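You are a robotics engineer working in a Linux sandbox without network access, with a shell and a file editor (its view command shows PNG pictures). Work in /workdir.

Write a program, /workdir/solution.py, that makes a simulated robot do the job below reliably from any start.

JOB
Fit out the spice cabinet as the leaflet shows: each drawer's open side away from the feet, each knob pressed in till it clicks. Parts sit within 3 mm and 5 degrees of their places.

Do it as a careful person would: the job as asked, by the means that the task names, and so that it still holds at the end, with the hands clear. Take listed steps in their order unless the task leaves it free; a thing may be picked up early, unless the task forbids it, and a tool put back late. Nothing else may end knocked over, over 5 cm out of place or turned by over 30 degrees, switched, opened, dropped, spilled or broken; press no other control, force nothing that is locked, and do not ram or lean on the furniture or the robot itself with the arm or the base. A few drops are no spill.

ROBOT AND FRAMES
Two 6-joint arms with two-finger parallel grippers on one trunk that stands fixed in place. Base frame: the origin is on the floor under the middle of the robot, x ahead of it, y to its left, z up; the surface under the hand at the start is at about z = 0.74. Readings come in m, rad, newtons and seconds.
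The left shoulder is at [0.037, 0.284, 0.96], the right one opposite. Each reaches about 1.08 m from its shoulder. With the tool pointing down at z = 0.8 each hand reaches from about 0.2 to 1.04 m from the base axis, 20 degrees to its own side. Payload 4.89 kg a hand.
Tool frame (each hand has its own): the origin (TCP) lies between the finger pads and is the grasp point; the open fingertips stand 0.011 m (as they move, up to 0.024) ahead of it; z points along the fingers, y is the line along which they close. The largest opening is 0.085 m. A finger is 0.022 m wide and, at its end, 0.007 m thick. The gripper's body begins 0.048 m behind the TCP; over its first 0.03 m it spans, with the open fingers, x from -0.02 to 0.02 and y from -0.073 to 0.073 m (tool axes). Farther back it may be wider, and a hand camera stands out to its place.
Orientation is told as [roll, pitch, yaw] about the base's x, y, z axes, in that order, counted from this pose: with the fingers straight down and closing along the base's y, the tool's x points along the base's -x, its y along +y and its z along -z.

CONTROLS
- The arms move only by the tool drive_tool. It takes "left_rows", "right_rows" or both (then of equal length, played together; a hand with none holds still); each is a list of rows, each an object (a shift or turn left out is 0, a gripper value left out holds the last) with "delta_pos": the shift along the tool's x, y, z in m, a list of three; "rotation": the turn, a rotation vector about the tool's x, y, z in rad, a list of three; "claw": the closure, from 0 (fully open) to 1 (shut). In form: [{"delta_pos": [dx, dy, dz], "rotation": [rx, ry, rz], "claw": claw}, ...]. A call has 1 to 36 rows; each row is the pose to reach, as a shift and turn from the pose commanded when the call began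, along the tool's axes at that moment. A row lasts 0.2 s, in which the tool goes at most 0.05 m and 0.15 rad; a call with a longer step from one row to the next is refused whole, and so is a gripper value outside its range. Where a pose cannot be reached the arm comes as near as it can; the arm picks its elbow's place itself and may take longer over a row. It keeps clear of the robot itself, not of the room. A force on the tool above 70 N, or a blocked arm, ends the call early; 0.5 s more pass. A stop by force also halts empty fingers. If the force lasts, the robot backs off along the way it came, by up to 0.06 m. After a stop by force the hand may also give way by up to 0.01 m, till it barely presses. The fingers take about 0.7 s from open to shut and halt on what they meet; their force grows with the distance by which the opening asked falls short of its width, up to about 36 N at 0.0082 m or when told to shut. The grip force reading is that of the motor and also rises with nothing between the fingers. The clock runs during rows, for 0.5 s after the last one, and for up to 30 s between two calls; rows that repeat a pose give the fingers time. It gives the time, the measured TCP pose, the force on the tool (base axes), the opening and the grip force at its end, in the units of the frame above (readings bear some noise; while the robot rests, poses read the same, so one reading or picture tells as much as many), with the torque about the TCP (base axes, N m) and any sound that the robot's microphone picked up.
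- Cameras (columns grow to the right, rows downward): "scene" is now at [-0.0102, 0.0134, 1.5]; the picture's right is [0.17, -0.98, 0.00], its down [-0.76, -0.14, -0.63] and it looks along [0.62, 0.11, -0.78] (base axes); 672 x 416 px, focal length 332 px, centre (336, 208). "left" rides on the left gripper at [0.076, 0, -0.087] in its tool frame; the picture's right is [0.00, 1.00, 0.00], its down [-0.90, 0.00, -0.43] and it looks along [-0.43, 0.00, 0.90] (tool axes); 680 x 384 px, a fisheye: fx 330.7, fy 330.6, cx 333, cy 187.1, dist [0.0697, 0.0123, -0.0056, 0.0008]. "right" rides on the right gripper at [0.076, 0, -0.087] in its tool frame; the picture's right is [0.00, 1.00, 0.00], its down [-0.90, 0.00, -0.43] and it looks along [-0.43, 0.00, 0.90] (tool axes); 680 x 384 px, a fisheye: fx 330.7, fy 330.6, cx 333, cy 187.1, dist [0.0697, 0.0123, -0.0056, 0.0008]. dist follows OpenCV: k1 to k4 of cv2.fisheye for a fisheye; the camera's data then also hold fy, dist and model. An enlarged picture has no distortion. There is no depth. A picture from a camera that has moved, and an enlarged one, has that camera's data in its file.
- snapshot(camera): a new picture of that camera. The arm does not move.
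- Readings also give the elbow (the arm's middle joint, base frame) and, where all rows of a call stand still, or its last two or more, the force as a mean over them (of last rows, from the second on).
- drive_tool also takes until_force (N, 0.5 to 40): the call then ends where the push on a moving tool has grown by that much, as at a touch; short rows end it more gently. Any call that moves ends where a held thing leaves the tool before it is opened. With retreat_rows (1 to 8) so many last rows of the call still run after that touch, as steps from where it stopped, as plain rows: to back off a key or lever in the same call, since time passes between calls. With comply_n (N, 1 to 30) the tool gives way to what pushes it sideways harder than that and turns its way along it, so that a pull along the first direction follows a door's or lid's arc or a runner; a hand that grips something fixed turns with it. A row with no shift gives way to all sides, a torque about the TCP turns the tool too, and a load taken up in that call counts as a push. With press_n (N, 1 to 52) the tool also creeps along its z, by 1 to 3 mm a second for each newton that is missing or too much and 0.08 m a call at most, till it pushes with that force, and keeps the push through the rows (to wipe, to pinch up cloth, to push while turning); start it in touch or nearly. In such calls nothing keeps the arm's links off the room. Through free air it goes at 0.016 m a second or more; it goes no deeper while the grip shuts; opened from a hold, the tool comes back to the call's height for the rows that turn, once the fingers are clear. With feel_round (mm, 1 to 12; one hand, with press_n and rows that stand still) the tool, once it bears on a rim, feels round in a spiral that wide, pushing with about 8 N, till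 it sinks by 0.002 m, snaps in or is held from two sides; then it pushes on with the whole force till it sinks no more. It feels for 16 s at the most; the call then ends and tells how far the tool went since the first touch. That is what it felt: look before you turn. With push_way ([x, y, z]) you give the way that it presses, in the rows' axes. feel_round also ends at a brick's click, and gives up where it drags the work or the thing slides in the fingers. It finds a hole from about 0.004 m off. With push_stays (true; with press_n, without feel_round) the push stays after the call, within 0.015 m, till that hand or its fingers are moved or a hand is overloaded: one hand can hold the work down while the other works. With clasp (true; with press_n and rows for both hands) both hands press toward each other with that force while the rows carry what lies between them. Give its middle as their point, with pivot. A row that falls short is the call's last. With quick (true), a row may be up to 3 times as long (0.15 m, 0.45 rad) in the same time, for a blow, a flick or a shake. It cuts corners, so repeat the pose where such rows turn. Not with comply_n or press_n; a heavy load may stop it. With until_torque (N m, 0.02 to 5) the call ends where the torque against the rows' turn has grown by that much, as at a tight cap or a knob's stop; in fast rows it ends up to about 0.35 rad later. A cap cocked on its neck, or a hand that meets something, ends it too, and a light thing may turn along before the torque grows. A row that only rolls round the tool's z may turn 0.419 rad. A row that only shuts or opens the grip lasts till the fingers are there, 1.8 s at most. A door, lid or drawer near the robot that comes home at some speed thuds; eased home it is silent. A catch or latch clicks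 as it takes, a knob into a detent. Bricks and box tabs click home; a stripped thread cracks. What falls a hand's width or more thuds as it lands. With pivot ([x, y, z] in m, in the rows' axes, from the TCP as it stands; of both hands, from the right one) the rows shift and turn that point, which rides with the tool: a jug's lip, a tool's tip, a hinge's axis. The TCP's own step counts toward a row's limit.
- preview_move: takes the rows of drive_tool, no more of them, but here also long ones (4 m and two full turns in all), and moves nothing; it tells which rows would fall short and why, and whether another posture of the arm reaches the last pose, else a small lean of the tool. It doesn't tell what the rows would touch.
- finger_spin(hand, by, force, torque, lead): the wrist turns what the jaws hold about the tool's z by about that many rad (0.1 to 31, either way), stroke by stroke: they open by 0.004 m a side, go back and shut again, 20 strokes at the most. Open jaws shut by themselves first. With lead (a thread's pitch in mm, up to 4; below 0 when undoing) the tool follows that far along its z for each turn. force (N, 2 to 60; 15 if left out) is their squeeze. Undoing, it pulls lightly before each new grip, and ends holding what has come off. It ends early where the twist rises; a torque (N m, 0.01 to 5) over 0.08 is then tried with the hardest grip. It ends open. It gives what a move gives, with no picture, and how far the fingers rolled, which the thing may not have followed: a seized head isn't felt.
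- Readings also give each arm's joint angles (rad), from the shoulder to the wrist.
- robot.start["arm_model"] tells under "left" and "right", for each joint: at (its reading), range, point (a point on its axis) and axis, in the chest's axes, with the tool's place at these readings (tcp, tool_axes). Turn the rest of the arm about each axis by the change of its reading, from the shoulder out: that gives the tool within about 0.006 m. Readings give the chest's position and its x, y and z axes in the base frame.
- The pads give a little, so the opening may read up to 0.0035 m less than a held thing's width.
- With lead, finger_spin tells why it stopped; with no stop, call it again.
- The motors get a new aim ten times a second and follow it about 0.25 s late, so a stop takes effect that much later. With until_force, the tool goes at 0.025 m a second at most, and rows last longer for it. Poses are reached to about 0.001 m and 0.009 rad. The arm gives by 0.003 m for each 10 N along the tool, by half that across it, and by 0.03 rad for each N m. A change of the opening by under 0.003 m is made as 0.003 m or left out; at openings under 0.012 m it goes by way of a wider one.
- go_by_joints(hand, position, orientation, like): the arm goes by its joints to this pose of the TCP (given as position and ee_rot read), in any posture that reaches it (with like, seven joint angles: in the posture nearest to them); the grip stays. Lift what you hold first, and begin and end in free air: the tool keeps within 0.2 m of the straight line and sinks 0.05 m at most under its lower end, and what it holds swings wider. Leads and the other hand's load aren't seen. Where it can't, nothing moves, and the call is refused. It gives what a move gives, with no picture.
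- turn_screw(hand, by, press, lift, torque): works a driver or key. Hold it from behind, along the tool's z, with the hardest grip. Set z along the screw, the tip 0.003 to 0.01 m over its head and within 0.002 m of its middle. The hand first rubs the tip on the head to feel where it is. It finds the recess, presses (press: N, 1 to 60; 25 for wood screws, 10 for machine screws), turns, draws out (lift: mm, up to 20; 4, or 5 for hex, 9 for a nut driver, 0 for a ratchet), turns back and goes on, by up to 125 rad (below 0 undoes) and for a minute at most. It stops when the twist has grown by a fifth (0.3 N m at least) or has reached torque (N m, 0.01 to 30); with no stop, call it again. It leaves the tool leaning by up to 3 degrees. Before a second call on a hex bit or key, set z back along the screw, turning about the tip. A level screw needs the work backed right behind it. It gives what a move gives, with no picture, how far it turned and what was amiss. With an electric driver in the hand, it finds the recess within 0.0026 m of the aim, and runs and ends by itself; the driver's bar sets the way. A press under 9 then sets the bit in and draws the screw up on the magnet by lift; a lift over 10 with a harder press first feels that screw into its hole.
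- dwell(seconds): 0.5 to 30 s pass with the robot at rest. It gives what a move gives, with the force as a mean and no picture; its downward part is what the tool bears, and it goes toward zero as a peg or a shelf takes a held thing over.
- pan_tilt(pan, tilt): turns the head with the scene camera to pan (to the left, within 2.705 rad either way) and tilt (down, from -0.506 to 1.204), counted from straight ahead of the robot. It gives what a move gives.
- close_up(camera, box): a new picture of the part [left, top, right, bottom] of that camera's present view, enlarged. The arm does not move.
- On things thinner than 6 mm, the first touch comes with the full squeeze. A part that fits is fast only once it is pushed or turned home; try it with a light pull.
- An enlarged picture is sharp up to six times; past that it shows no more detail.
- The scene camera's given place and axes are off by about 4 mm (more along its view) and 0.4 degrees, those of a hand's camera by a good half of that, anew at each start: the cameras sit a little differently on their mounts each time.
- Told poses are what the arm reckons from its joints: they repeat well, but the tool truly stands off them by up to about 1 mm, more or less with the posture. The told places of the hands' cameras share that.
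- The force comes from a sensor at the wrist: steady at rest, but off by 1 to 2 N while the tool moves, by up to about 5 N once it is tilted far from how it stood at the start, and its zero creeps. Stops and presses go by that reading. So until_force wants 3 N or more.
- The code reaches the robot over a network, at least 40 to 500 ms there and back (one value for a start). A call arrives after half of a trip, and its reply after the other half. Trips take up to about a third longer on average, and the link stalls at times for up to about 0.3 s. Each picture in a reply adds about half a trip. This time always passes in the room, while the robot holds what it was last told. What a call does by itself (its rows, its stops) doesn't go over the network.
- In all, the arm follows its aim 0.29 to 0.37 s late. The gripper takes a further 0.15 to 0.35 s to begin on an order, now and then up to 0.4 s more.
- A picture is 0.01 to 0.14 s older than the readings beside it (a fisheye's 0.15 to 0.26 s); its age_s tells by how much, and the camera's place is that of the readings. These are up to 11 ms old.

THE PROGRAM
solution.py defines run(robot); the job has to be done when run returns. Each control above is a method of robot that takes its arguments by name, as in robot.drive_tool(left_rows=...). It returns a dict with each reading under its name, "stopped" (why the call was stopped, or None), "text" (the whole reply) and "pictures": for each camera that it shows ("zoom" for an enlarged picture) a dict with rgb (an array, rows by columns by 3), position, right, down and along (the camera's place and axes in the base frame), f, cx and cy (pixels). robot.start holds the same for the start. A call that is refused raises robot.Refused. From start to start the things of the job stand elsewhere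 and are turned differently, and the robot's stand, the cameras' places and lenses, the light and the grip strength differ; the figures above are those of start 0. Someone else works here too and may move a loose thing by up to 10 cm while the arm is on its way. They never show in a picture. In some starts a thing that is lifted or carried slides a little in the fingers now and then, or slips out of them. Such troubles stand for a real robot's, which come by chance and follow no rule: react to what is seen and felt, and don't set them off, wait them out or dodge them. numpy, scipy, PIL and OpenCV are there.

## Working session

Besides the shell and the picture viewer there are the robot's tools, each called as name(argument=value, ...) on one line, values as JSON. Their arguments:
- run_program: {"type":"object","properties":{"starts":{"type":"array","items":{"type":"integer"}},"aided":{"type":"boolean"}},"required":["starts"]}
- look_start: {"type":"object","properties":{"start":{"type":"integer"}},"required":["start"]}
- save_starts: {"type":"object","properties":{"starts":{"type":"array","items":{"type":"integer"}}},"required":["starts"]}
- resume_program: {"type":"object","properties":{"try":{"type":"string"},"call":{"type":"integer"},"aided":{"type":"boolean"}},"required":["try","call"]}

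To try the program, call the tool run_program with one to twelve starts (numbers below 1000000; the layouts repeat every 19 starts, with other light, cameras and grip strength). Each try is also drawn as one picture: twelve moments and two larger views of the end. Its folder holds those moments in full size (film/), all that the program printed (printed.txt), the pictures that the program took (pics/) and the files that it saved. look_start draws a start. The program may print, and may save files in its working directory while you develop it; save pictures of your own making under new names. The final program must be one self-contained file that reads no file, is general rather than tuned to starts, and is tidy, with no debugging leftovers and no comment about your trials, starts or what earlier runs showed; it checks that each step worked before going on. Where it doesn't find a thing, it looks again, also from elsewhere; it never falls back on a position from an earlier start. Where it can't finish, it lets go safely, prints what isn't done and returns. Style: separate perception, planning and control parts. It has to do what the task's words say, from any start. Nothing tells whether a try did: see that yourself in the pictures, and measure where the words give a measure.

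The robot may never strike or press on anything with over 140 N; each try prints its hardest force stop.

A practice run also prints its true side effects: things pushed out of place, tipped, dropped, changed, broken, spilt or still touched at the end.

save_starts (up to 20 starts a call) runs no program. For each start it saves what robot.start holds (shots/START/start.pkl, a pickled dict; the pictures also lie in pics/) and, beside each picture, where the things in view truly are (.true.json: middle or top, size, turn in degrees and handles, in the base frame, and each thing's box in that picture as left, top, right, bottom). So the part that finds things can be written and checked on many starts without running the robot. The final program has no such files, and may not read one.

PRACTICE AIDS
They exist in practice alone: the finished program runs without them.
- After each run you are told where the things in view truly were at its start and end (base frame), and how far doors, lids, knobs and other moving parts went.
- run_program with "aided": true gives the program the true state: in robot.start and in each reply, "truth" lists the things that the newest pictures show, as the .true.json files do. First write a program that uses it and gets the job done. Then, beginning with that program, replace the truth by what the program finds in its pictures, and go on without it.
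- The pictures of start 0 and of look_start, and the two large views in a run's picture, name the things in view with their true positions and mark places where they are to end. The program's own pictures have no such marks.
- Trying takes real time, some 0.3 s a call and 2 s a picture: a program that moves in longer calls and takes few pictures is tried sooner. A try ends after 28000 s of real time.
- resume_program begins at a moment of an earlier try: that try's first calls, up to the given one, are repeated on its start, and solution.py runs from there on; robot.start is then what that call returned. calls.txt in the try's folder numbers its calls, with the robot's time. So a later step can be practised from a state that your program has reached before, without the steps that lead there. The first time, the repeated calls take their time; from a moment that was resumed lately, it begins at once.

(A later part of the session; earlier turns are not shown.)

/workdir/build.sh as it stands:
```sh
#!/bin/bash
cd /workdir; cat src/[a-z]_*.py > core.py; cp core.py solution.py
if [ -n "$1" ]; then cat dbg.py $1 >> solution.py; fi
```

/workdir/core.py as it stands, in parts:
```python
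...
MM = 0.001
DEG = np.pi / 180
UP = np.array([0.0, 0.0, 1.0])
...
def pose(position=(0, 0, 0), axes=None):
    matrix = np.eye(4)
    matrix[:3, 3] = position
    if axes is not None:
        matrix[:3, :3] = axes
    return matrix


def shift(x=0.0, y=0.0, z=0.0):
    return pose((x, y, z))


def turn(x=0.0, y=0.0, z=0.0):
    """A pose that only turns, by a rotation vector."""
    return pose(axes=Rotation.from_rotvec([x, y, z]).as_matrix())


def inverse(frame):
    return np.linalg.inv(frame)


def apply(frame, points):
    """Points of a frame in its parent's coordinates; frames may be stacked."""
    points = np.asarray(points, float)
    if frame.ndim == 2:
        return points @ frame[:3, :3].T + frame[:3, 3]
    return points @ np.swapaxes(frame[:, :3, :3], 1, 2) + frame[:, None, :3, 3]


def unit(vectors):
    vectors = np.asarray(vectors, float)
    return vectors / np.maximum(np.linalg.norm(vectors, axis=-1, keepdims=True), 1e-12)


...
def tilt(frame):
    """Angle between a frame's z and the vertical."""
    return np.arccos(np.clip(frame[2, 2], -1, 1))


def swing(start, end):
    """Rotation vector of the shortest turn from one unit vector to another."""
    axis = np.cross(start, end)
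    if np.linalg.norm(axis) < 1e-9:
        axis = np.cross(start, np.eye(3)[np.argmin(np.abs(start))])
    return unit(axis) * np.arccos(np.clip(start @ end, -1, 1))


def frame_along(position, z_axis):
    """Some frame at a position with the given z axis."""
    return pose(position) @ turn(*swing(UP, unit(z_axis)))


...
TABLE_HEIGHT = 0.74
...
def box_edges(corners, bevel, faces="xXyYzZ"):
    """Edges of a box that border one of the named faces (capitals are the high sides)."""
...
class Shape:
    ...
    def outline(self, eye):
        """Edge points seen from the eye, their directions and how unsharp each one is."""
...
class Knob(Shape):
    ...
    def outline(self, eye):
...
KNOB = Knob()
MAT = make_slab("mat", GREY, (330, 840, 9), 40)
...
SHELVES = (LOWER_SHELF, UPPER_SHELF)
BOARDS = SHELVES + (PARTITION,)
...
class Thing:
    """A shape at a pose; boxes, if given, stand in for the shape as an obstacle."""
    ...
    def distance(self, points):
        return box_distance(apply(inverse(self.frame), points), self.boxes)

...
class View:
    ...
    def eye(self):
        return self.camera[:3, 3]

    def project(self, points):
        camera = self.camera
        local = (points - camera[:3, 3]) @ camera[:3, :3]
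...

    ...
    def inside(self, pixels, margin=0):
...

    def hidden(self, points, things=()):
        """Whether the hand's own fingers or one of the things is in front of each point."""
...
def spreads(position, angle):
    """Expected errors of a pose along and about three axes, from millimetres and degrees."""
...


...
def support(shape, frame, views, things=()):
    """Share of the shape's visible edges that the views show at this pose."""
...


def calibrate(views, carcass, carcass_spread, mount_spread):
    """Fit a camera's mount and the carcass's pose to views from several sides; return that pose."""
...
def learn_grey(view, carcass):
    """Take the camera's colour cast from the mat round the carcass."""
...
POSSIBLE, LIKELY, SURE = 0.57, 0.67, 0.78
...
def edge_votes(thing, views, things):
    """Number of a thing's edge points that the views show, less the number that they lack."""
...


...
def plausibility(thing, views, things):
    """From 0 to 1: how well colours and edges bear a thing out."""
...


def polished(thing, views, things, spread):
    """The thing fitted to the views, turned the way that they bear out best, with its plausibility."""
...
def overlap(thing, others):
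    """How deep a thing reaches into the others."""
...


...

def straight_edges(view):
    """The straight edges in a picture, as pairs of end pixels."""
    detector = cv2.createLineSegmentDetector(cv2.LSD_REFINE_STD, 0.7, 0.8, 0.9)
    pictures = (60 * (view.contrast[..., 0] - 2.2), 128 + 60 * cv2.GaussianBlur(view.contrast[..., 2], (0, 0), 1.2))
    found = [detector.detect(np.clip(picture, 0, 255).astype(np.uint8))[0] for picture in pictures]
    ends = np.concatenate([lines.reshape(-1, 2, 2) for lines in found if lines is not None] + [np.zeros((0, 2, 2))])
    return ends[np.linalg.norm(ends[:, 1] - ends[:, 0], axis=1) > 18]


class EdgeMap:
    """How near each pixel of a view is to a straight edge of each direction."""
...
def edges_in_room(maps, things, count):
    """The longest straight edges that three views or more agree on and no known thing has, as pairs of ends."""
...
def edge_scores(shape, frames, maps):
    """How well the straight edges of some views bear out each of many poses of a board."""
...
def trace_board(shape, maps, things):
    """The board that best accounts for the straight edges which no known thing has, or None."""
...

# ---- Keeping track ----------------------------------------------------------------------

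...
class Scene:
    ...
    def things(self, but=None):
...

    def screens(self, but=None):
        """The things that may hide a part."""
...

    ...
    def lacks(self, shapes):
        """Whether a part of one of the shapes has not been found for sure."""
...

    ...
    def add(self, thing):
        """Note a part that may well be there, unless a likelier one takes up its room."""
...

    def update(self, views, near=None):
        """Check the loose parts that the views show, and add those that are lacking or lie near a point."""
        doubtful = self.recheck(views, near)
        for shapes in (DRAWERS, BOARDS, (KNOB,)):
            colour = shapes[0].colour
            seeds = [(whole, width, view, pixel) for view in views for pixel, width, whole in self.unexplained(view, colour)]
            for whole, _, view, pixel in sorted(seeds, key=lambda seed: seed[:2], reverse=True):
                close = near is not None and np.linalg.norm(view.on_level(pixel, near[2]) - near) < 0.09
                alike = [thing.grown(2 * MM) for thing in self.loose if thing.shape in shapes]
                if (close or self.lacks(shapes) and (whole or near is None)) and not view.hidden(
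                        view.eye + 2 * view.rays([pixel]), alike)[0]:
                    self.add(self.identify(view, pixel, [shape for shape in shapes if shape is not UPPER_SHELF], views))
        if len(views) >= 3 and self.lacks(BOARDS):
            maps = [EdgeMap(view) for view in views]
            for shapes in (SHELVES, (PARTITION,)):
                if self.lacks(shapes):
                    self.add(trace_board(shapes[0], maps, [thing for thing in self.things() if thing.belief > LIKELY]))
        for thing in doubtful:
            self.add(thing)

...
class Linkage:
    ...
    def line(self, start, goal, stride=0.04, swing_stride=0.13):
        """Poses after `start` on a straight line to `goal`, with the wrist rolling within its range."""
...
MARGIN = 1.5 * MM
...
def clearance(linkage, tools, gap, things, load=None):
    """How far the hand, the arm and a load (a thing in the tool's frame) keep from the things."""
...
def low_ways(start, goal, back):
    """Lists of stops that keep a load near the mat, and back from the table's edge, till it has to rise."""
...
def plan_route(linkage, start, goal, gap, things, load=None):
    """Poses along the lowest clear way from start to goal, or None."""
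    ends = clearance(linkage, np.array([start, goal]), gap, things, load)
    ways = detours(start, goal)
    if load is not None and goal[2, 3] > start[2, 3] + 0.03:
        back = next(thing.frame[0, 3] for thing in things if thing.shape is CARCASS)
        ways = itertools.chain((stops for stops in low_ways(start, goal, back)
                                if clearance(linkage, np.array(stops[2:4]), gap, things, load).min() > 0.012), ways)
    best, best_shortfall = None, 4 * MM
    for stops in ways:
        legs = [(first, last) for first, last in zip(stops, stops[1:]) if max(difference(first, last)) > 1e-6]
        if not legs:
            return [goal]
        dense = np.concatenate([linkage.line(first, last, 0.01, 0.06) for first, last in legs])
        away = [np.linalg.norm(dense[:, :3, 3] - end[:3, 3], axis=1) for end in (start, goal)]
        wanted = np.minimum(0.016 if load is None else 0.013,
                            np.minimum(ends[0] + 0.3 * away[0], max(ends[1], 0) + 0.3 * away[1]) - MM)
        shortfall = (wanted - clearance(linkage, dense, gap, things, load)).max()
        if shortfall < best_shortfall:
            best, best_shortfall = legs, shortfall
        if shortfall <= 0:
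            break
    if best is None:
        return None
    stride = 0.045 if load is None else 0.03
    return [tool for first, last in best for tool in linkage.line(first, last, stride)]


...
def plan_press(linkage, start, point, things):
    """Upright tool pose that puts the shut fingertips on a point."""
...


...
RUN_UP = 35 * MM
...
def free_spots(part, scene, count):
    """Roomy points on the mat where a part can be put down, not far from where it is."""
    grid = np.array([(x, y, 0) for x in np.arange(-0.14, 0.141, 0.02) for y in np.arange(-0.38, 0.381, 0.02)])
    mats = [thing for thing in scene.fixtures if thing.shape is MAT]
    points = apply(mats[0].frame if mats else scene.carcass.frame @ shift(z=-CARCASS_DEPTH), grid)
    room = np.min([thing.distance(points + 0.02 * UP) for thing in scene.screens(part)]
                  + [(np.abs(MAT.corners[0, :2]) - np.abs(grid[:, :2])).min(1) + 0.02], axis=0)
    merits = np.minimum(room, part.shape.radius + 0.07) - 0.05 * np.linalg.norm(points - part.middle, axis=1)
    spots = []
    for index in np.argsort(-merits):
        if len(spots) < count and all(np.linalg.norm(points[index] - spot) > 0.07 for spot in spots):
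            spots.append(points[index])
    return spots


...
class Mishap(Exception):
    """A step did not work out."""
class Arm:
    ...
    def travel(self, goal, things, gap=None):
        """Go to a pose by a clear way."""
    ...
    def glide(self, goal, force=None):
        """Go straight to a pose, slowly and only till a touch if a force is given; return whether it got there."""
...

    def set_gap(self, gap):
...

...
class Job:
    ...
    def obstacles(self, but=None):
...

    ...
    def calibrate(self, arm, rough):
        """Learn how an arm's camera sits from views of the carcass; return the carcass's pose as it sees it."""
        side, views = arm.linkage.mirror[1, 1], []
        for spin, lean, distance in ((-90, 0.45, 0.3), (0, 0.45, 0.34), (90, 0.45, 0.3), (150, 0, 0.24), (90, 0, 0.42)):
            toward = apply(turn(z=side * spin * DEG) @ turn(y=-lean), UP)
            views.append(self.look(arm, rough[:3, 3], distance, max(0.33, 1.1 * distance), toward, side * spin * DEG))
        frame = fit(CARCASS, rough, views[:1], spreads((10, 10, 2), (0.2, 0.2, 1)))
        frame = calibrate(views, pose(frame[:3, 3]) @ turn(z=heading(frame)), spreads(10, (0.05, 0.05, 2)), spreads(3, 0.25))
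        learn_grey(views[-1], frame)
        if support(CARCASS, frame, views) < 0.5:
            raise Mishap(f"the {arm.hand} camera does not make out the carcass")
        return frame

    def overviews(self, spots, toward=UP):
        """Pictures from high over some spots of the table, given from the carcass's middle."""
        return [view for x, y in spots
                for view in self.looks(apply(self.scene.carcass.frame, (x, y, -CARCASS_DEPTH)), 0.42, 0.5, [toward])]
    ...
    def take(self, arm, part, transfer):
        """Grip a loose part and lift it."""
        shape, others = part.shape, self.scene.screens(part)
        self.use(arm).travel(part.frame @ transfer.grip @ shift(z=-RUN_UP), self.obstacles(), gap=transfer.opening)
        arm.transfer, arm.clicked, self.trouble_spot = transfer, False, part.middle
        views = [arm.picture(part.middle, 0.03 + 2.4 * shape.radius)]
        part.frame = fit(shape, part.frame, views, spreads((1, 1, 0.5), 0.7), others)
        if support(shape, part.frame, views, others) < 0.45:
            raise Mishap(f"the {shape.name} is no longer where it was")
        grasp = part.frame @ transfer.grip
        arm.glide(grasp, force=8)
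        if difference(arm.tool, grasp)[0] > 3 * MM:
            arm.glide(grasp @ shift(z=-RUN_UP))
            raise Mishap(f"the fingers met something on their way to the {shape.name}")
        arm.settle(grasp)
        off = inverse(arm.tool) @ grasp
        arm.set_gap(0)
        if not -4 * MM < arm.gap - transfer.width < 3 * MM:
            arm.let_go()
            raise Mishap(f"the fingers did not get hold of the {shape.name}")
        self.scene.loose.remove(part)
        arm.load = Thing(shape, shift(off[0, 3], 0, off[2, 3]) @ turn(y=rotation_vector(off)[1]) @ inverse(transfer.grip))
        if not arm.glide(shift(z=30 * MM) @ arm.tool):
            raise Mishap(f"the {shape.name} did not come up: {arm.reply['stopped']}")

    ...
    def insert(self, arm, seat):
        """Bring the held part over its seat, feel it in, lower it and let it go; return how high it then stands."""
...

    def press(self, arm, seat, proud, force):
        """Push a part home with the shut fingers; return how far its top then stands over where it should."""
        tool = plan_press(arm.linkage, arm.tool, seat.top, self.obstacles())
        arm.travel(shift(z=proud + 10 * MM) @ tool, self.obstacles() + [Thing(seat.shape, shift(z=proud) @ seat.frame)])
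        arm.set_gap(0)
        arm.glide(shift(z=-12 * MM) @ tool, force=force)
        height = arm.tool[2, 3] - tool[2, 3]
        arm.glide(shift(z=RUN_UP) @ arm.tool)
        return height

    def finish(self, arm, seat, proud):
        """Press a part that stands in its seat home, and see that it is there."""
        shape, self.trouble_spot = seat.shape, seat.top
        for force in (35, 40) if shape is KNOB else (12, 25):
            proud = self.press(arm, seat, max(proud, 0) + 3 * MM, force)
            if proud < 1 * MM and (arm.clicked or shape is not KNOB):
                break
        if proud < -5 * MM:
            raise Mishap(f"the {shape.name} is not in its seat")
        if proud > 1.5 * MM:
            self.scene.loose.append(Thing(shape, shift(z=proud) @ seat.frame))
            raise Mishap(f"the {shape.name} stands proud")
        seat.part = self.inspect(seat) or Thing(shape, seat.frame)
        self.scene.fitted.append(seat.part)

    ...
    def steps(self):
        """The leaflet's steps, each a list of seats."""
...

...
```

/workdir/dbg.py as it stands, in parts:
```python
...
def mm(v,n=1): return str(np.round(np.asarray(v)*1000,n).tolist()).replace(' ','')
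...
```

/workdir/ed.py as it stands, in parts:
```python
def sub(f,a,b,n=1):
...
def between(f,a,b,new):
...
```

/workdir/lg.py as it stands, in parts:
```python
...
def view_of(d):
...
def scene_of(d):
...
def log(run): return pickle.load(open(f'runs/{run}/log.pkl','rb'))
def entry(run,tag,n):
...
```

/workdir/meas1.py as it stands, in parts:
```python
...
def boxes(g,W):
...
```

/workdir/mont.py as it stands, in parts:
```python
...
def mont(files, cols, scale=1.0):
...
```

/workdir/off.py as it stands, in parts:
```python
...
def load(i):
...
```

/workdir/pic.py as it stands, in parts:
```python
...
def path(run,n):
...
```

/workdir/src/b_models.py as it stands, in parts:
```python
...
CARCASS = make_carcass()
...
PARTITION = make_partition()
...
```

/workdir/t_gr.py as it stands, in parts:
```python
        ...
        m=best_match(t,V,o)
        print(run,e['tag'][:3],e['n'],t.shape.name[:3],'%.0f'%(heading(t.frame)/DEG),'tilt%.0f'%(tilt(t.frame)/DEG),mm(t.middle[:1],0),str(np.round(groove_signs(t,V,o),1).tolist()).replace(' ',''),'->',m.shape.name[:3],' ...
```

View /workdir/tmp/v.png

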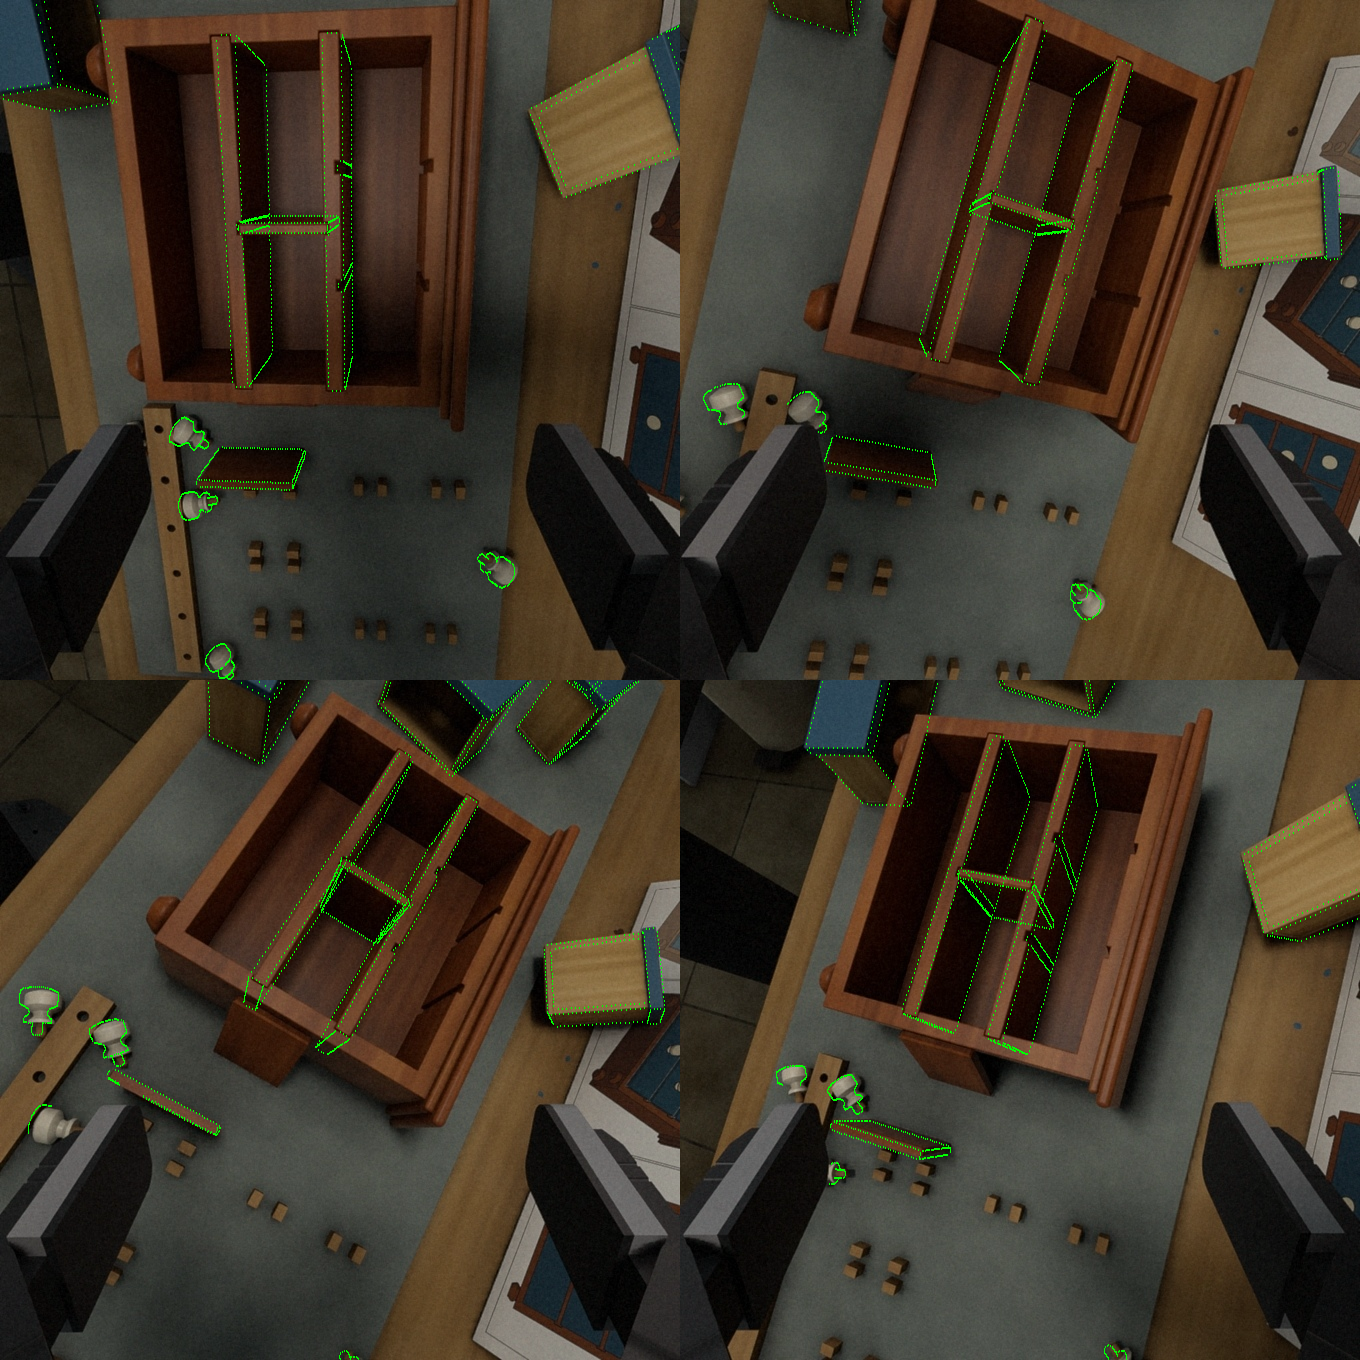

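```bash
cd /workdir && cat ed.py && cat src/e_kinematics.py && cp -r src old/src5 && cat x0.py x5.py
```

```text
def sub(f,a,b,n=1):
    f=f if '.' in f else __import__('glob').glob(f'/workdir/src/{f}_*.py')[0]
    s=open(f).read(); assert s.count(a)>=1,(f,a); open(f,'w').write(s.replace(a,b) if n==0 else s.replace(a,b,n))
def between(f,a,b,new):
    f=f if '.' in f else __import__('glob').glob(f'/workdir/src/{f}_*.py')[0]
    s=open(f).read(); i=s.index(a); j=s.index(b,i+1) if b else len(s); open(f,'w').write(s[:i]+new+s[j:])


# ======================================================================================
# Planning
# ======================================================================================

class Linkage:
    """Inverse kinematics of one arm, with the elbow up; the right arm mirrors the left."""

    ROOT = np.array([0.06, 0.42, 0.0])
    UPPER_ARM, FOREARM, SIDESTEP, WRIST, HAND = 0.425, 0.392, 0.134, 0.1, 0.242
    CLEAR_OF_ITSELF = np.array([(-np.pi, -0.4, 0), (0.92, np.pi, 2.62)])[..., None]

    def __init__(self, hand, start):
        self.mirror = np.diag([1.0, 1.0 if hand == "left" else -1.0, 1.0, 1.0])
        self.chest = pose(start["chest position"], np.array(start["chest axes"]).T)
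        self.limits = np.delete(np.array(start["arm_model"][hand]["range"]), 2, axis=0)
        self.limits[:3] = np.clip(self.limits[:3], *self.CLEAR_OF_ITSELF)

    def solve(self, tools):
        """Joint angles for stacked tool poses, and the places of the elbow and the wrist's joints."""
        local = self.mirror @ inverse(self.chest) @ tools
        across, along = local[:, :3, 0], local[:, :3, 2]
        centre = local[:, :3, 3] - self.HAND * along - self.ROOT
        bearing = np.arctan2(centre[:, 1], centre[:, 0]) + np.arcsin(
            self.SIDESTEP / np.maximum(np.hypot(centre[:, 0], centre[:, 1]), self.SIDESTEP))
        ahead = np.c_[np.cos(bearing), np.sin(bearing), 0 * bearing]
        outward = np.cross(UP, ahead)
        link = unit(np.cross(along, outward))
        wrist = centre - self.WRIST * link
        far, high = (wrist * ahead).sum(1), wrist[:, 2]
        bend = np.arccos(np.clip((far ** 2 + high ** 2 - self.UPPER_ARM ** 2 - self.FOREARM ** 2)
                                 / (2 * self.UPPER_ARM * self.FOREARM), -1, 1))
        lean = np.arctan2(far, high) - np.arctan2(self.FOREARM * np.sin(bend),
                                                  self.UPPER_ARM + self.FOREARM * np.cos(bend))
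        angles = np.c_[-bearing, lean, bend, lean + bend + np.arctan2(link[:, 2], (link * ahead).sum(1)),
                       np.arccos(np.clip(-(along * outward).sum(1), -1, 1)),
                       np.arctan2((np.cross(link, across) * along).sum(1), -(link * across).sum(1))]
        elbow = self.UPPER_ARM * (ahead * np.sin(lean)[:, None] + UP * np.cos(lean)[:, None])
        joints = np.stack([elbow, wrist + self.SIDESTEP * outward, wrist, centre], axis=1)
        return angles, apply(self.chest @ self.mirror, joints + self.ROOT)

    def slack(self, angles):
        """How far each posture is from a joint's end, the stretched arm or the wrist's dead point."""
        ends = np.minimum(angles - self.limits[:, 0], self.limits[:, 1] - angles).min(1)
        return np.minimum.reduce([ends, angles[:, 2] - 0.3, np.pi / 2 - 0.35 - np.abs(angles[:, 4] - np.pi / 2)])

    def line(self, start, goal, stride=0.04, swing_stride=0.13):
        """Poses after `start` on a straight line to `goal`, with the wrist rolling within its range."""
        first, last = self.solve(np.array([start, goal]))[0][:, 5]
        lean = swing(start[:3, 2], goal[:3, 2]) if start[:3, 2] @ goal[:3, 2] < 1 - 1e-12 else np.zeros(3)
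        count = max(1, int(np.ceil(difference(start, goal)[0] / stride)))
        while True:
            shares = np.arange(1, count + 1)[:, None] / count
            tools = np.tile(start, (count, 1, 1))
            tools[:, :3, 3] += shares * (goal[:3, 3] - start[:3, 3])
            tools[:, :3, :3] = Rotation.from_rotvec(shares * lean).as_matrix() @ start[:3, :3]
            surplus = self.solve(tools)[0][:, 5:] - (first + shares * (last - first))
            tools[:, :3, :3] = tools[:, :3, :3] @ Rotation.from_rotvec(surplus * self.mirror[1, 1] * UP).as_matrix()
            axes = Rotation.from_matrix(np.r_[[start], tools][:, :3, :3])
            longest = (axes[1:] * axes[:-1].inv()).magnitude().max()
            if longest <= swing_stride or count > 200:
                return tools
            count = int(count * longest / swing_stride) + 1

def main(job):
    robot=job.head.robot
    for arm in job.arms.values():
        arm.glide(shift(z=max(0, 1.1 - arm.tool[2, 3])) @ arm.tool); job.park(arm)
    data=[]
    for h,arm in job.arms.items():
        m=arm.linkage.mirror[1,1]
        arm.travel(shift(0.55,0.1*m,1.0)@POINTING_DOWN,[])
        k=0
        while k<260:
            p=RANDOM.uniform((0.2,-0.45,0.76),(0.6,0.6,1.15))*[1,m,1]; b=RANDOM.uniform(-np.pi,np.pi); lean=RANDOM.uniform(0,62*DEG)
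            T=pose(p)@turn(lean*np.cos(b),lean*np.sin(b))@turn(z=RANDOM.uniform(-np.pi,np.pi))@POINTING_DOWN
            L=arm.linkage.line(arm.tool,T,0.03,0.14)
            if len(L)>36 or arm.linkage.slack(arm.linkage.solve(L)[0]).min()<0.04: continue
            k+=1
            rows=[{"delta_pos": r[:3, 3].tolist(), "rotation": rotation_vector(r).tolist()} for r in inverse(arm.tool)@L]
            r=robot.robot.preview_move(**{h+'_rows':rows})
            data.append((h,L,{k_:v for k_,v in r.items() if k_ not in('pictures','truth')}))
        job.park(arm)
    pickle.dump(data,open('prev.pkl','wb'))
```

```bash
cd /workdir && cat > tmp/e1.py <<'EOF'
import sys; sys.path.insert(0,'/workdir')
from ed import *
# press / rim
between('h','    def press(self','    def finish(self','''    def press(self, arm, point, above, force, things=()):
        """Push down on a point with the shut fingers, from a height above it; return how far over it they stop."""
        tool = plan_press(arm.linkage, arm.tool, point, self.obstacles())
        arm.travel(shift(z=above) @ tool, self.obstacles() + list(things))
        arm.set_gap(0)
        arm.glide(shift(z=-12 * MM) @ tool, force=force)
        height = arm.tool[2, 3] - tool[2, 3]
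        arm.glide(shift(z=max(RUN_UP, above - height)) @ arm.tool)
        return height

''')
sub('h','''            proud = self.press(arm, seat, max(proud, 0) + 3 * MM, force)
''','''            above = max(proud, 0) + 3 * MM
            proud = self.press(arm, seat.top, above + 10 * MM, force, [Thing(shape, shift(z=above) @ seat.frame)])
''')
sub('h','if proud > 1.5 * MM:','if proud > 2 * MM:')
sub('h','''        learn_grey(views[-1], frame)
        if support(CARCASS, frame, views) < 0.5:
            raise Mishap(f"the {arm.hand} camera does not make out the carcass")
        return frame
''','''        learn_grey(views[-1], frame)
        if support(CARCASS, frame, views) < 0.5:
            raise Mishap(f"the {arm.hand} camera does not make out the carcass")
        felt = self.press(arm, apply(frame, (0, side * 99.5 * MM, 0)), 50 * MM, 10)
        if abs(felt) < 6 * MM:
            frame = calibrate(views, shift(z=felt) @ frame, spreads((3, 3, 0.1), (0.05, 0.05, 1)), spreads(3, 0.25))
        return frame
''')
sub('h','''"""Learn how an arm's camera sits from views of the carcass; return the carcass's pose as it sees it."""''',
 '''"""Learn how an arm's camera sits, by viewing the carcass and touching its rim; return the carcass's pose."""''')
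sub('h','''        if not arm.glide(shift(z=30 * MM) @ arm.tool):
''','''        lifted = np.array([shift(z=height * MM) @ arm.tool for height in range(30, 111, 10)])
        free = clearance(arm.linkage, lifted, arm.gap, self.obstacles(), arm.load) > MARGIN
        if not arm.glide(lifted[free.argmax()]):
''')
# route
between('f','    if load is not None and goal[2, 3] > start','    best, best_shortfall','''    if load is not None and goal[2, 3] > start[2, 3] + 0.03:
        carcass = next(thing for thing in things if thing.shape is CARCASS)
        ways = itertools.chain((stops for stops in low_ways(start, goal, carcass.frame[0, 3])
                                if clearance(linkage, np.array(stops[2:4]), gap, things, load).min() > 0.012
                                and carcass.distance(apply(stops[2] @ load.frame, load.shape.corners)).min() > 0.04), ways)
''')
sub('f','- 0.05 * np.linalg.norm(points - part.middle, axis=1)','- 0.1 * np.linalg.norm(points - part.middle, axis=1)')
EOF
python tmp/e1.py && ./build.sh && cat > t_tb.py <<'EOF'
from lg import *
CASES={'a':('017_start4',[361,387,420,453,479],(697,37,780)),'b':('017_start6',[369,408,423],(567,-120,782)),'c':('017_start11',[285,347,377,391],(579,-118,789))}
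def case(k):
    run,ns,p=CASES[k]; L=log(run); sets=[]
    for n in ns:
        e=[e for e in L if e['tag']=='update' and e['n']==n][0]; sets.append([view_of(v) for v in e['views']])
        if n==ns[0]: S=scene_of(e['scene'])
    return sets,S,np.array(p)*MM
if __name__=='__main__':
    sets,S,p=case(sys.argv[1]); tiles=[]
    for v in sum(sets,[])[:12]:
        px,d=v.project(p); r=int(0.07*v.focal/d); im=cv2.copyMakeBorder(np.clip(v.rgb[:,:,::-1]*2.0,0,255).astype(np.uint8),300,300,300,300,0)
        x,y=(px+300).astype(int); tiles.append(cv2.resize(im[y-r:y+r,x-r:x+r],(330,330),interpolation=cv2.INTER_CUBIC))
    cv2.imwrite('tmp/v.png',mont(tiles,4,1))
EOF
python t_tb.py a
```

```text
(no output)
```

View /workdir/tmp/v.png

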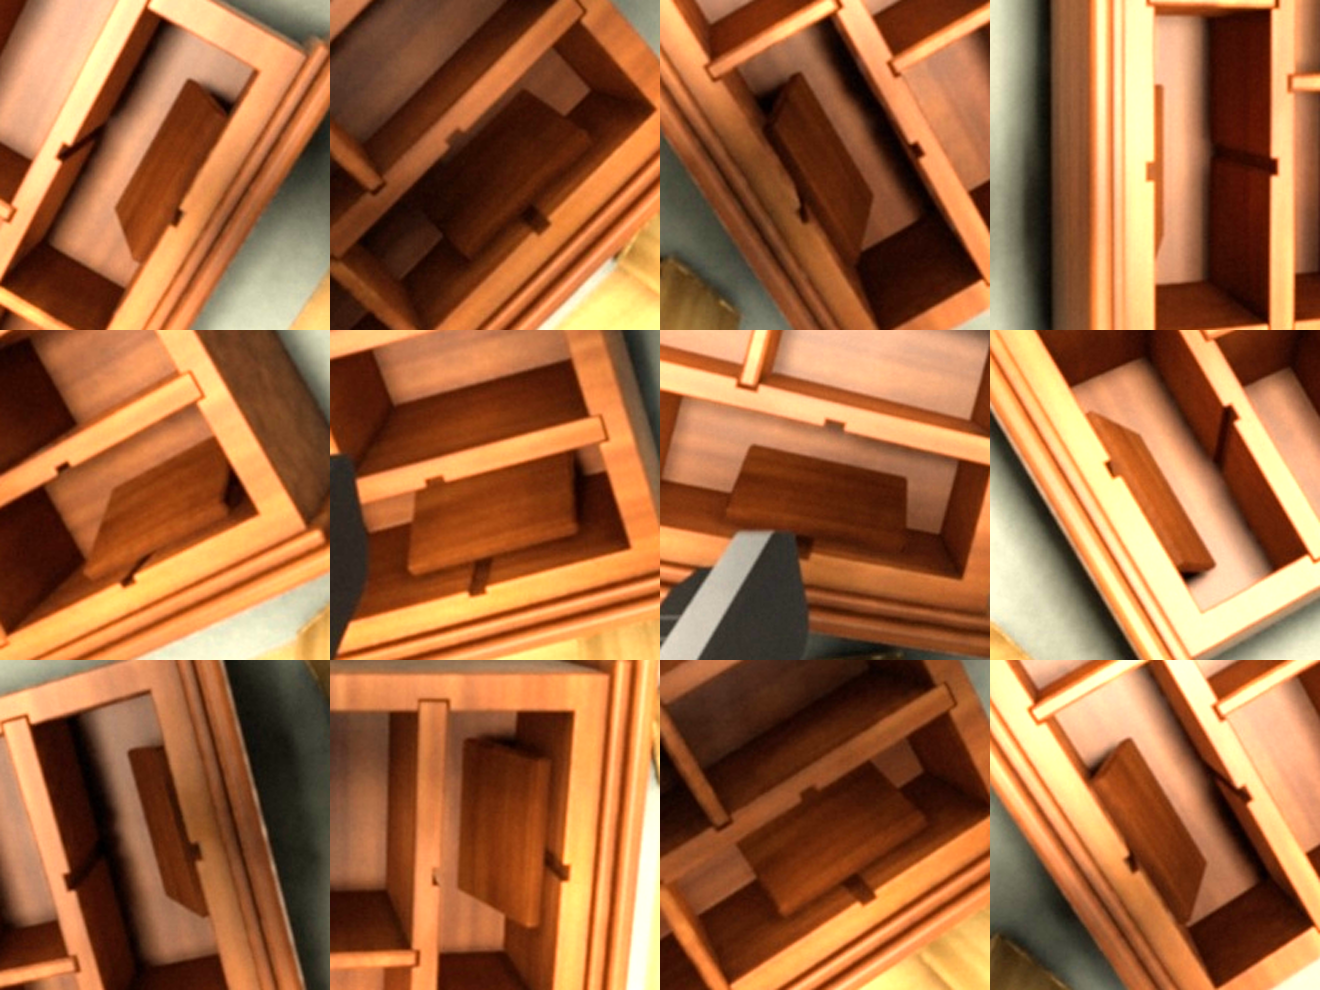

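```bash
cd /workdir && export OMP_NUM_THREADS=1 && cat > t_tb2.py <<'EOF'
from t_tb import *
TRUE={}
def true_pose(k,sets,S,p):
    V=sum(sets,[])[:12]; maps=[EdgeMap(v) for v in V]
    F=np.tile(np.eye(4),(20000,1,1)); F[:,:3,:3]=Rotation.random(20000,random_state=1).as_matrix(); F[:,:3,3]=p
    cores = np.array(list(itertools.product((-1, 0, 1), repeat=3))) * (PARTITION.boxes[0][1] - 1.5 * MM)
    for t in [S.carcass]+S.fitted: F=F[t.distance(apply(F,cores)).min(1)>0]
    F=F[apply(F,cores)[...,2].min(1)>0.747]
    sc=edge_scores(PARTITION,F,maps); th=[S.carcass]+S.fitted
    c=[polished(Thing(PARTITION,F[i]),V,th,spreads(1,2)) for i in np.argsort(-sc)[:3]]
    return max(c,key=lambda t:t.belief)
if __name__=='__main__':
  for k in CASES:
    sets,S,p=case(k); t=true_pose(k,sets,S,p); TRUE[k]=t.frame; th=S.things(); scr=S.screens()
    print(k,mm(t.middle-p),'tilt%.0f'%(tilt(t.frame)/DEG),'b%.2f'%t.belief,'ov',mm(overlap(t,th)))
    for V in sets+[sets[0]+sets[1],sum(sets,[])[:12]]:
        t0=time.time(); maps=[EdgeMap(v) for v in V]; E=edges_in_room(maps,th,16)
        good=[i for i,e in enumerate(E) if np.abs(t.distance(e)).max()<2.5*MM]
        r=trace_board(PARTITION,maps,th)
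        print('  ',len(V),'sup',['%.2f'%support(PARTITION,t.frame,[v],scr) for v in V][:4],'pl%.2f'%plausibility(t,V,scr),'votes',edge_votes(t,V,scr),'lines',len(E),good,'->',r and (mm(r.middle-p,0),round(r.belief,2),edge_votes(r,V,scr)),'%.0fs'%(time.time()-t0))
  pickle.dump(TRUE,open('tmp/true_tb.pkl','wb'))
EOF
python t_tb2.py
```

```text
Still running in the background as job /tmp/bash_jobs.1000/1e885a5c6f6d (pid 5281).
```

```bash
cat /tmp/bash_jobs.1000/1e885a5c6f6d/stdout /tmp/bash_jobs.1000/1e885a5c6f6d/stderr; top -bn1 | head -12
```

```text
top - 09:13:57 up  4:16,  0 users,  load average: 1.10, 1.01, 1.25
Tasks: 83 total, 2 running, 81 sleep, 0 d-sleep, 0 stopped, 0 zombie
%Cpu(s): 51.2 us,  0.0 sy,  0.0 ni, 46.3 id,  2.4 wa,  0.0 hi,  0.0 si,  0.0 st 
MiB Mem :   3984.7 total,   2759.7 free,   1263.2 used,    171.7 buff/cache     
MiB Swap:      0.0 total,      0.0 free,      0.0 used.   2721.6 avail Mem 

  PID USER      PR  NI    VIRT    RES    SHR S  %CPU  %MEM     TIME+ COMMAND
 5284 agent     20   0 1388748 993.3m  53168 R 104.2  24.9   9:44.03 python3.13
    1 root      10 -10   66644  13972   9916 S   0.0   0.3   1:04.73 process_a+
    2 root      20   0       0      0      0 S   0.0   0.0   0:00.00 kthreadd
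    3 root      20   0       0      0      0 S   0.0   0.0   0:00.00 pool_work+
    4 root       0 -20       0      0      0 I   0.0   0.0   0:00.00 kworker/R+
```

```bash
kill -- -$(cat /tmp/bash_jobs.1000/1e885a5c6f6d/pid); cd /workdir && cat > tmp/e2.py <<'EOF'
import sys; sys.path.insert(0,'/workdir')
from ed import *
between('d','def straight_edges(view)','# ---- Keeping track','''def straight_edges(view, things):
    """The straight edges in a picture that are not edges of the known things, as pairs of end pixels."""
    detector = cv2.createLineSegmentDetector(cv2.LSD_REFINE_STD, 0.7, 0.8, 0.9)
    pictures = (60 * (view.contrast[..., 0] - 2.2), 128 + 60 * cv2.GaussianBlur(view.contrast[..., 2], (0, 0), 1.2))
    found = [detector.detect(np.clip(picture, 0, 255).astype(np.uint8))[0] for picture in pictures]
    ends = np.concatenate([lines.reshape(-1, 2, 2) for lines in found if lines is not None] + [np.zeros((0, 2, 2))])
    ends = ends[np.linalg.norm(ends[:, 1] - ends[:, 0], axis=1) > 18]
    known = np.array([apply(thing.frame, edge[:2]) for thing in things if thing.shape is not KNOB
                      for corners in thing.shape.boxes for edge in box_edges(corners, 0)])
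    sights, rays = unit(known - view.eye), view.rays(ends)
    middles = unit(sights.sum(1))
    aside = np.abs(rays @ unit(np.cross(sights[:, 0], sights[:, 1])).T).max(1)
    within = unit(rays.sum(1)) @ middles.T > (middles * sights[:, 0]).sum(1)
    return ends[~(within & (aside * np.linalg.norm(known.mean(1) - view.eye, axis=1) < 1.3 * MM)).any(1)]


class EdgeMap:
    """How near each pixel of a view is to an unexplained straight edge of each direction."""

    SECTORS = 12

    def __init__(self, view, things):
        self.view, self.ends = view, straight_edges(view, things)
        self.rays = view.rays(self.ends)
        self.planes = unit(np.cross(self.rays[:, 0], self.rays[:, 1]))
        layers = np.full((self.SECTORS, *view.size[::-1]), 255, np.uint8)
        for ends, sector in zip(self.ends, self._sectors(self.ends[:, 1] - self.ends[:, 0])):
            for nearby in (np.floor(sector), np.ceil(sector)):
                cv2.line(layers[int(nearby) % self.SECTORS], *ends.round().astype(int).tolist(), 0)
        self.distances = np.array([cv2.distanceTransform(layer, cv2.DIST_L2, 3).clip(0, 99).astype(np.float16)
                                   for layer in layers])

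    def _sectors(self, steps):
        return np.arctan2(steps[..., 1], steps[..., 0]) * self.SECTORS / np.pi

    def merits(self, points, directions, tolerance):
        """From 0 to 1: how well an edge of the picture lies on each bit of an edge in the room."""
        pixels, depth = self.view.project(points)
        sectors = self._sectors(self.view.project(points + MM * directions)[0] - pixels).round().astype(int)
        column, row = np.moveaxis(np.clip(pixels + 0.5, 0, self.view.size - 1).astype(int), -1, 0)
        away = self.distances[sectors % self.SECTORS, row, column] * depth / self.view.focal
        return np.maximum(0, 1 - np.square(np.minimum(away / tolerance, 1))) * self.view.inside(pixels)

    def paired(self, other):
        """Edges near the table's top, as pairs of ends, that would look like one edge here and one in another map."""
        own, partner = np.nonzero(np.abs(self.planes @ other.planes.T) < 0.985)
        reach = ((other.planes[partner] @ (other.view.eye - self.view.eye))[:, None]
                 / np.einsum("nej,nj->ne", self.rays[own], other.planes[partner]))
        ends = self.view.eye + reach[..., None] * self.rays[own]
        start, end = np.moveaxis(other.ends[partner, None], 2, 0)
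        shares = np.sort(((other.view.project(ends)[0] - start) * (end - start)).sum(-1) / np.square(end - start).sum(-1))
        shared = np.ptp(shares.clip(0, 1), axis=1) > 0.5 * np.maximum(np.ptp(shares, axis=1), 1)
        length = np.linalg.norm(ends[:, 1] - ends[:, 0], axis=1)
        return ends[shared & (np.abs(ends[..., 2] - TABLE_HEIGHT - 0.11) < 0.11).all(1) & (np.abs(length - 0.11) < 0.092)]


def edges_in_room(maps, things, count):
    """The longest straight edges that the views agree on and no known thing has, as pairs of ends."""
    ends = np.concatenate([first.paired(second) for first, second in itertools.combinations(maps, 2)])
    for thing in things:
        ends = ends[thing.distance(ends.mean(1)) > (-1 if thing.shape is MAT else 1.5) * MM]
    spans = ends[:, 1:] - ends[:, :1]
    points = ends[:, :1] + spans * np.linspace(0.05, 0.95, 7)[:, None]
    shown = sum(np.square(edges.merits(points, unit(spans), 1.5 * MM).mean(1)) * ~edges.view.hidden(points[:, 3], things)
                for edges in maps)
    chosen = []
    for index in np.argsort(-np.sqrt(np.linalg.norm(spans[:, 0], axis=1)) * np.square(shown))[:500]:
        if len(chosen) < count and all(np.linalg.norm(np.cross(
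                ends[index] - start, unit(end - start)), axis=1).max() > 2 * MM for start, end in chosen):
            chosen.append(ends[index])
    return chosen


def poses_on_edge(shape, start, end):
    """The poses of a board at which one of its edges covers a line."""
    half, length, frames = shape.boxes[0][1], np.linalg.norm(end - start), []
    rolls = np.array([turn(z=roll * DEG) for roll in range(0, 360, 4)])
    for axis, side in itertools.product(np.flatnonzero(2 * half > length - 4 * MM), (1, -1)):
        corner = half * np.roll((0, 1, side), axis)
        play = max(half[axis] - length / 2, 0)
        for slide in np.linspace(-play, play, min(1 + int(play / (2 * MM)), 12)):
            frames.append(frame_along((start + end) / 2, end - start) @ rolls @ shift(z=slide)
                          @ turn(*swing(np.eye(3)[axis], UP)) @ pose(-corner))
    return np.concatenate(frames + [np.zeros((0, 4, 4))])


def edge_scores(shape, frames, maps, tolerance):
    """How well the unexplained edges of some views bear out each of many poses of a board."""
    edges = shape.edges[np.linspace(0, len(shape.edges) - 1, 40).astype(int)]
    points = apply(frames, edges[:, :3])
    directions, first, second = (edges[:, column:column + 3] @ np.swapaxes(frames[:, :3, :3], 1, 2) for column in (3, 6, 9))
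    scores = np.zeros(len(frames))
    for edge_map in maps:
        sight = edge_map.view.eye - points
        seen = ((first * sight).sum(-1) > 0) | ((second * sight).sum(-1) > 0)
        scores += (edge_map.merits(points, directions, tolerance) * seen).sum(1)
    return scores


def novelty(thing, maps, things):
    """Share of a thing's visible edges that lie on unexplained edges of the views."""
    merits = []
    for edges in maps:
        points, directions, _ = thing.shape.outline(apply(inverse(thing.frame), edges.view.eye))
        points, directions = apply(thing.frame, points), directions @ thing.frame[:3, :3].T
        seen = edges.view.inside(edges.view.project(points)[0]) & ~edges.view.hidden(points, things)
        merits += list(edges.merits(points[seen], directions[seen], 2 * MM))
    return sum(merits) / max(len(merits), 150)


def trace_board(shape, views, things):
    """The board that best accounts for the straight edges which no known thing has, or None."""
    maps, screens = [EdgeMap(view, things) for view in views], [thing for thing in things if thing.shape is not MAT]
    cores = np.array(list(itertools.product((-1, 0, 1), repeat=3))) * (shape.boxes[0][1] - 2.5 * MM)
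    candidates = []
    for start, end in edges_in_room(maps, things, 14):
        frames = poses_on_edge(shape, start, end)
        frames = frames[apply(frames, cores)[..., 2].min(1) > TABLE_HEIGHT]
        for thing in things:
            if thing.distance(start) < 2 * shape.radius:
                frames = frames[thing.distance(apply(frames, cores)).min(1) > 0]
        if len(frames):
            showing = sorted(maps, key=lambda edges: -edges.merits((start + end) / 2, unit(end - start), 2 * MM))
            frames = frames[np.argsort(-edge_scores(shape, frames, showing[:3], 4 * MM))[:100]]
            scores = edge_scores(shape, frames, maps, 3 * MM)
            candidates.append((scores.max(), frames[scores.argmax()]))
    boards = [polished(Thing(shape, frame), views, screens, spreads(2, 2))
              for _, frame in sorted(candidates, key=lambda candidate: -candidate[0])[:3]]
    boards = [(novelty(board, maps, screens), board) for board in boards if overlap(board, things) < 3 * MM]
    if DEBUG: print([(round(n,2),round(b.belief,2),np.round(b.middle*1000)) for n,b in boards])
    merit, best = max(boards, key=lambda entry: entry[0], default=(0, None))
    return best if merit > 0.25 else None
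DEBUG=0


''')
between('d','        if len(views) >= 3 and self.lacks(BOARDS):','        for thing in doubtful:','''        for shapes in (SHELVES, (PARTITION,)):
            if near is not None and len(views) >= 4 and self.lacks(shapes):
                self.add(trace_board(shapes[0], views, [thing for thing in self.things() if thing.belief > LIKELY]))
''')
EOF
python tmp/e2.py && ./build.sh && cat > t_tb2.py <<'EOF'
from t_tb import *
import core; core.DEBUG=1
for k in sys.argv[1]:
    sets,S,p=case(k); th=[t for t in S.things() if t.belief>LIKELY]; scr=S.screens(); print(k,mm(p))
    for V in sets[:3]+[sets[0]+sets[1],sum(sets,[])[:12]]:
        t0=time.time()
        r=trace_board(PARTITION,V,th)
        print('  ',len(V),'->',r and (mm(r.middle-p,0),round(r.belief,2),round(tilt(r.frame)/DEG)),'%.0fs'%(time.time()-t0),flush=True)
EOF
export OMP_NUM_THREADS=1; timeout 500 python t_tb2.py abc 2>&1 | sed 's/np.float64//g;s/array//g'
```

```text
a [697.0,37.0,780.0]
[((0.31), (0.52), ([652., -18., 943.])), ((0.31), (0.42), ([590.,  28., 911.]))]
   4 -> ('[-45.0,-55.0,163.0]', (0.52), 90) 1s
[((0.47), (0.48), ([705.,  66., 894.])), ((0.41), (0.69), ([704.,  75., 865.])), ((0.43), (0.6), ([716.,  75., 862.]))]
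   4 -> ('[8.0,29.0,114.0]', (0.48), 93) 1s
[((0.68), (0.85), ([699.,  36., 781.])), ((0.68), (0.85), ([699.,  36., 781.])), ((0.61), (0.82), ([699.,  36., 780.]))]
   4 -> ('[2.0,-1.0,1.0]', (0.85), 90) 1s
[((0.26), (0.45), ([708.,  75., 864.])), ((0.46), (0.77), ([699.,  36., 779.]))]
   8 -> ('[2.0,-1.0,-1.0]', (0.77), 89) 2s
[((0.53), (0.79), ([699.,  36., 779.])), ((0.53), (0.79), ([699.,  36., 779.])), ((0.51), (0.79), ([699.,  36., 780.]))]
   12 -> ('[2.0,-1.0,-1.0]', (0.79), 90) 4s
b [567.0,-120.0,782.0]
[((0.48), (0.5), ([658., -71., 870.]))]
   4 -> ('[91.0,49.0,88.0]', (0.5), 91) 2s
[]
   4 -> None 1s
[((0.55), (0.88), ([ 567., -119.,  785.])), ((0.23), (0.03), ([ 475., -203.,  780.]))]
   4 -> ('[0.0,1.0,3.0]', (0.88), 20) 1s
[((0.33), (0.62), ([660., -71., 851.]))]
   8 -> ('[93.0,49.0,69.0]', (0.62), 91) 3s
[((0.33), (0.72), ([583., -60., 806.])), ((0.3), (0.61), ([579.,  56., 831.]))]
   12 -> ('[16.0,60.0,24.0]', (0.72), 91) 5s
c [579.0,-118.0,789.0]
[((0.54), (0.74), ([ 579., -118.,  790.])), ((0.33), (0.69), ([575.,   5., 891.]))]
   4 -> ('[0.0,0.0,1.0]', (0.74), 55) 1s
[((0.68), (0.89), ([ 580., -118.,  790.])), ((0.72), (0.88), ([ 580., -118.,  790.])), ((0.68), (0.89), ([ 580., -118.,  790.]))]
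   4 -> ('[1.0,0.0,1.0]', (0.88), 123) 1s
[((0.67), (0.8), ([ 580., -118.,  790.])), ((0.65), (0.8), ([ 580., -118.,  791.])), ((0.54), (0.76), ([530.,  34., 814.]))]
   4 -> ('[1.0,-0.0,1.0]', (0.8), 123) 1s
[((0.61), (0.83), ([ 580., -118.,  790.])), ((0.61), (0.82), ([ 580., -118.,  790.])), ((0.61), (0.82), ([ 580., -118.,  790.]))]
   8 -> ('[1.0,0.0,1.0]', (0.83), 123) 2s
[((0.64), (0.81), ([ 580., -118.,  790.])), ((0.62), (0.81), ([ 580., -118.,  790.])), ((0.63), (0.81), ([ 580., -118.,  790.]))]
   12 -> ('[1.0,0.0,1.0]', (0.81), 123) 5sbash: kill: (-5281) - No such process
```

```bash
cd /workdir && export OMP_NUM_THREADS=1 && cat > t_tb3.py <<'EOF'
from t_tb import *
k=sys.argv[1]
sets,S,p=case(k); th=S.things(); scr=S.screens()
t=trace_board(PARTITION,sets[2],th); print(mm(t.middle))
for V in sets[:2]+[sets[0]+sets[1],sum(sets,[])[:12]]:
    maps=[EdgeMap(v,th) for v in V]; E=edges_in_room(maps,th,60)
    print(len(V),[len(m.ends) for m in maps],[(i,mm(e[1]-e[0],0)) for i,e in enumerate(E) if np.abs(t.distance(e)).max()<2.5*MM],'nov%.2f'%novelty(t,maps,scr),'pl%.2f'%plausibility(t,V,scr))
    print('   ',[mm(e.mean(0),0)+mm(e[1]-e[0],0) for e in E[:8]])
V=sets[0][2:]+sets[1][:4]; tiles=[]
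for v in V:
    im=np.clip(v.rgb[:,:,::-1]*2.0,0,255).astype(np.uint8).copy()
    for e in straight_edges(v,th): cv2.line(im,*e.round().astype(int).tolist(),(0,255,0),1)
    tiles.append(im)
cv2.imwrite('tmp/v.png',mont(tiles,3,0.66))
EOF
python t_tb3.py b
```

```text
[567.4,-119.5,784.7]
4 [266, 240, 283, 281] [(26, '[-32.0,-0.0,-0.0]')] nov0.49 pl0.77
    ['[735.0,-198.0,751.0][-2.0,109.0,0.0]', '[405.0,-22.0,748.0][2.0,-178.0,-1.0]', '[736.0,-190.0,749.0][1.0,-134.0,1.0]', '[670.0,-76.0,848.0][0.0,-39.0,0.0]', '[673.0,-16.0,838.0][1.0,-172.0,0.0]', '[680.0,-57.0,837.0][1.0,-113.0,1.0]', '[666.0,38.0,831.0][1.0,-130.0,1.0]', '[798.0,-37.0,746.0][1.0,-141.0,1.0]']
4 [238, 227, 289, 272] [(54, '[-2.0,20.0,54.0]')] nov0.52 pl0.84
    ['[498.0,-2.0,826.0][-1.0,183.0,1.0]', '[451.0,-240.0,762.0][1.0,-110.0,-1.0]', '[404.0,-25.0,752.0][2.0,-159.0,-2.0]', '[486.0,18.0,826.0][2.0,-141.0,0.0]', '[476.0,-218.0,807.0][-2.0,141.0,1.0]', '[498.0,-12.0,848.0][1.0,-114.0,-1.0]', '[497.0,-4.0,846.0][-1.0,172.0,2.0]', '[485.0,-9.0,824.0][1.0,-124.0,-1.0]']
8 [266, 240, 283, 281, 238, 227, 289, 272] [(19, '[-32.0,0.0,0.0]')] nov0.51 pl0.81
    ['[736.0,-201.0,748.0][-2.0,111.0,2.0]', '[670.0,-65.0,849.0][1.0,-79.0,-1.0]', '[404.0,-23.0,747.0][2.0,-179.0,-1.0]', '[735.0,-198.0,751.0][-2.0,109.0,0.0]', '[498.0,-1.0,826.0][-1.0,185.0,2.0]', '[670.0,-71.0,851.0][0.0,-63.0,0.0]', '[734.0,-178.0,750.0][1.0,-164.0,1.0]', '[405.0,-22.0,748.0][2.0,-178.0,-1.0]']
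12 [266, 240, 283, 281, 238, 227, 289, 272, 225, 233, 259, 284] [(44, '[-32.0,-0.0,-0.0]')] nov0.52 pl0.83
    ['[735.0,-200.0,749.0][-2.0,110.0,1.0]', '[498.0,-2.0,826.0][-1.0,183.0,1.0]', '[736.0,-178.0,747.0][2.0,-165.0,-0.0]', '[735.0,-198.0,751.0][-2.0,109.0,0.0]', '[667.0,-83.0,825.0][-0.0,39.0,0.0]', '[734.0,-178.0,750.0][1.0,-164.0,1.0]', '[600.0,-58.0,824.0][1.0,-71.0,-2.0]', '[486.0,-18.0,823.0][1.0,-114.0,-0.0]']
```

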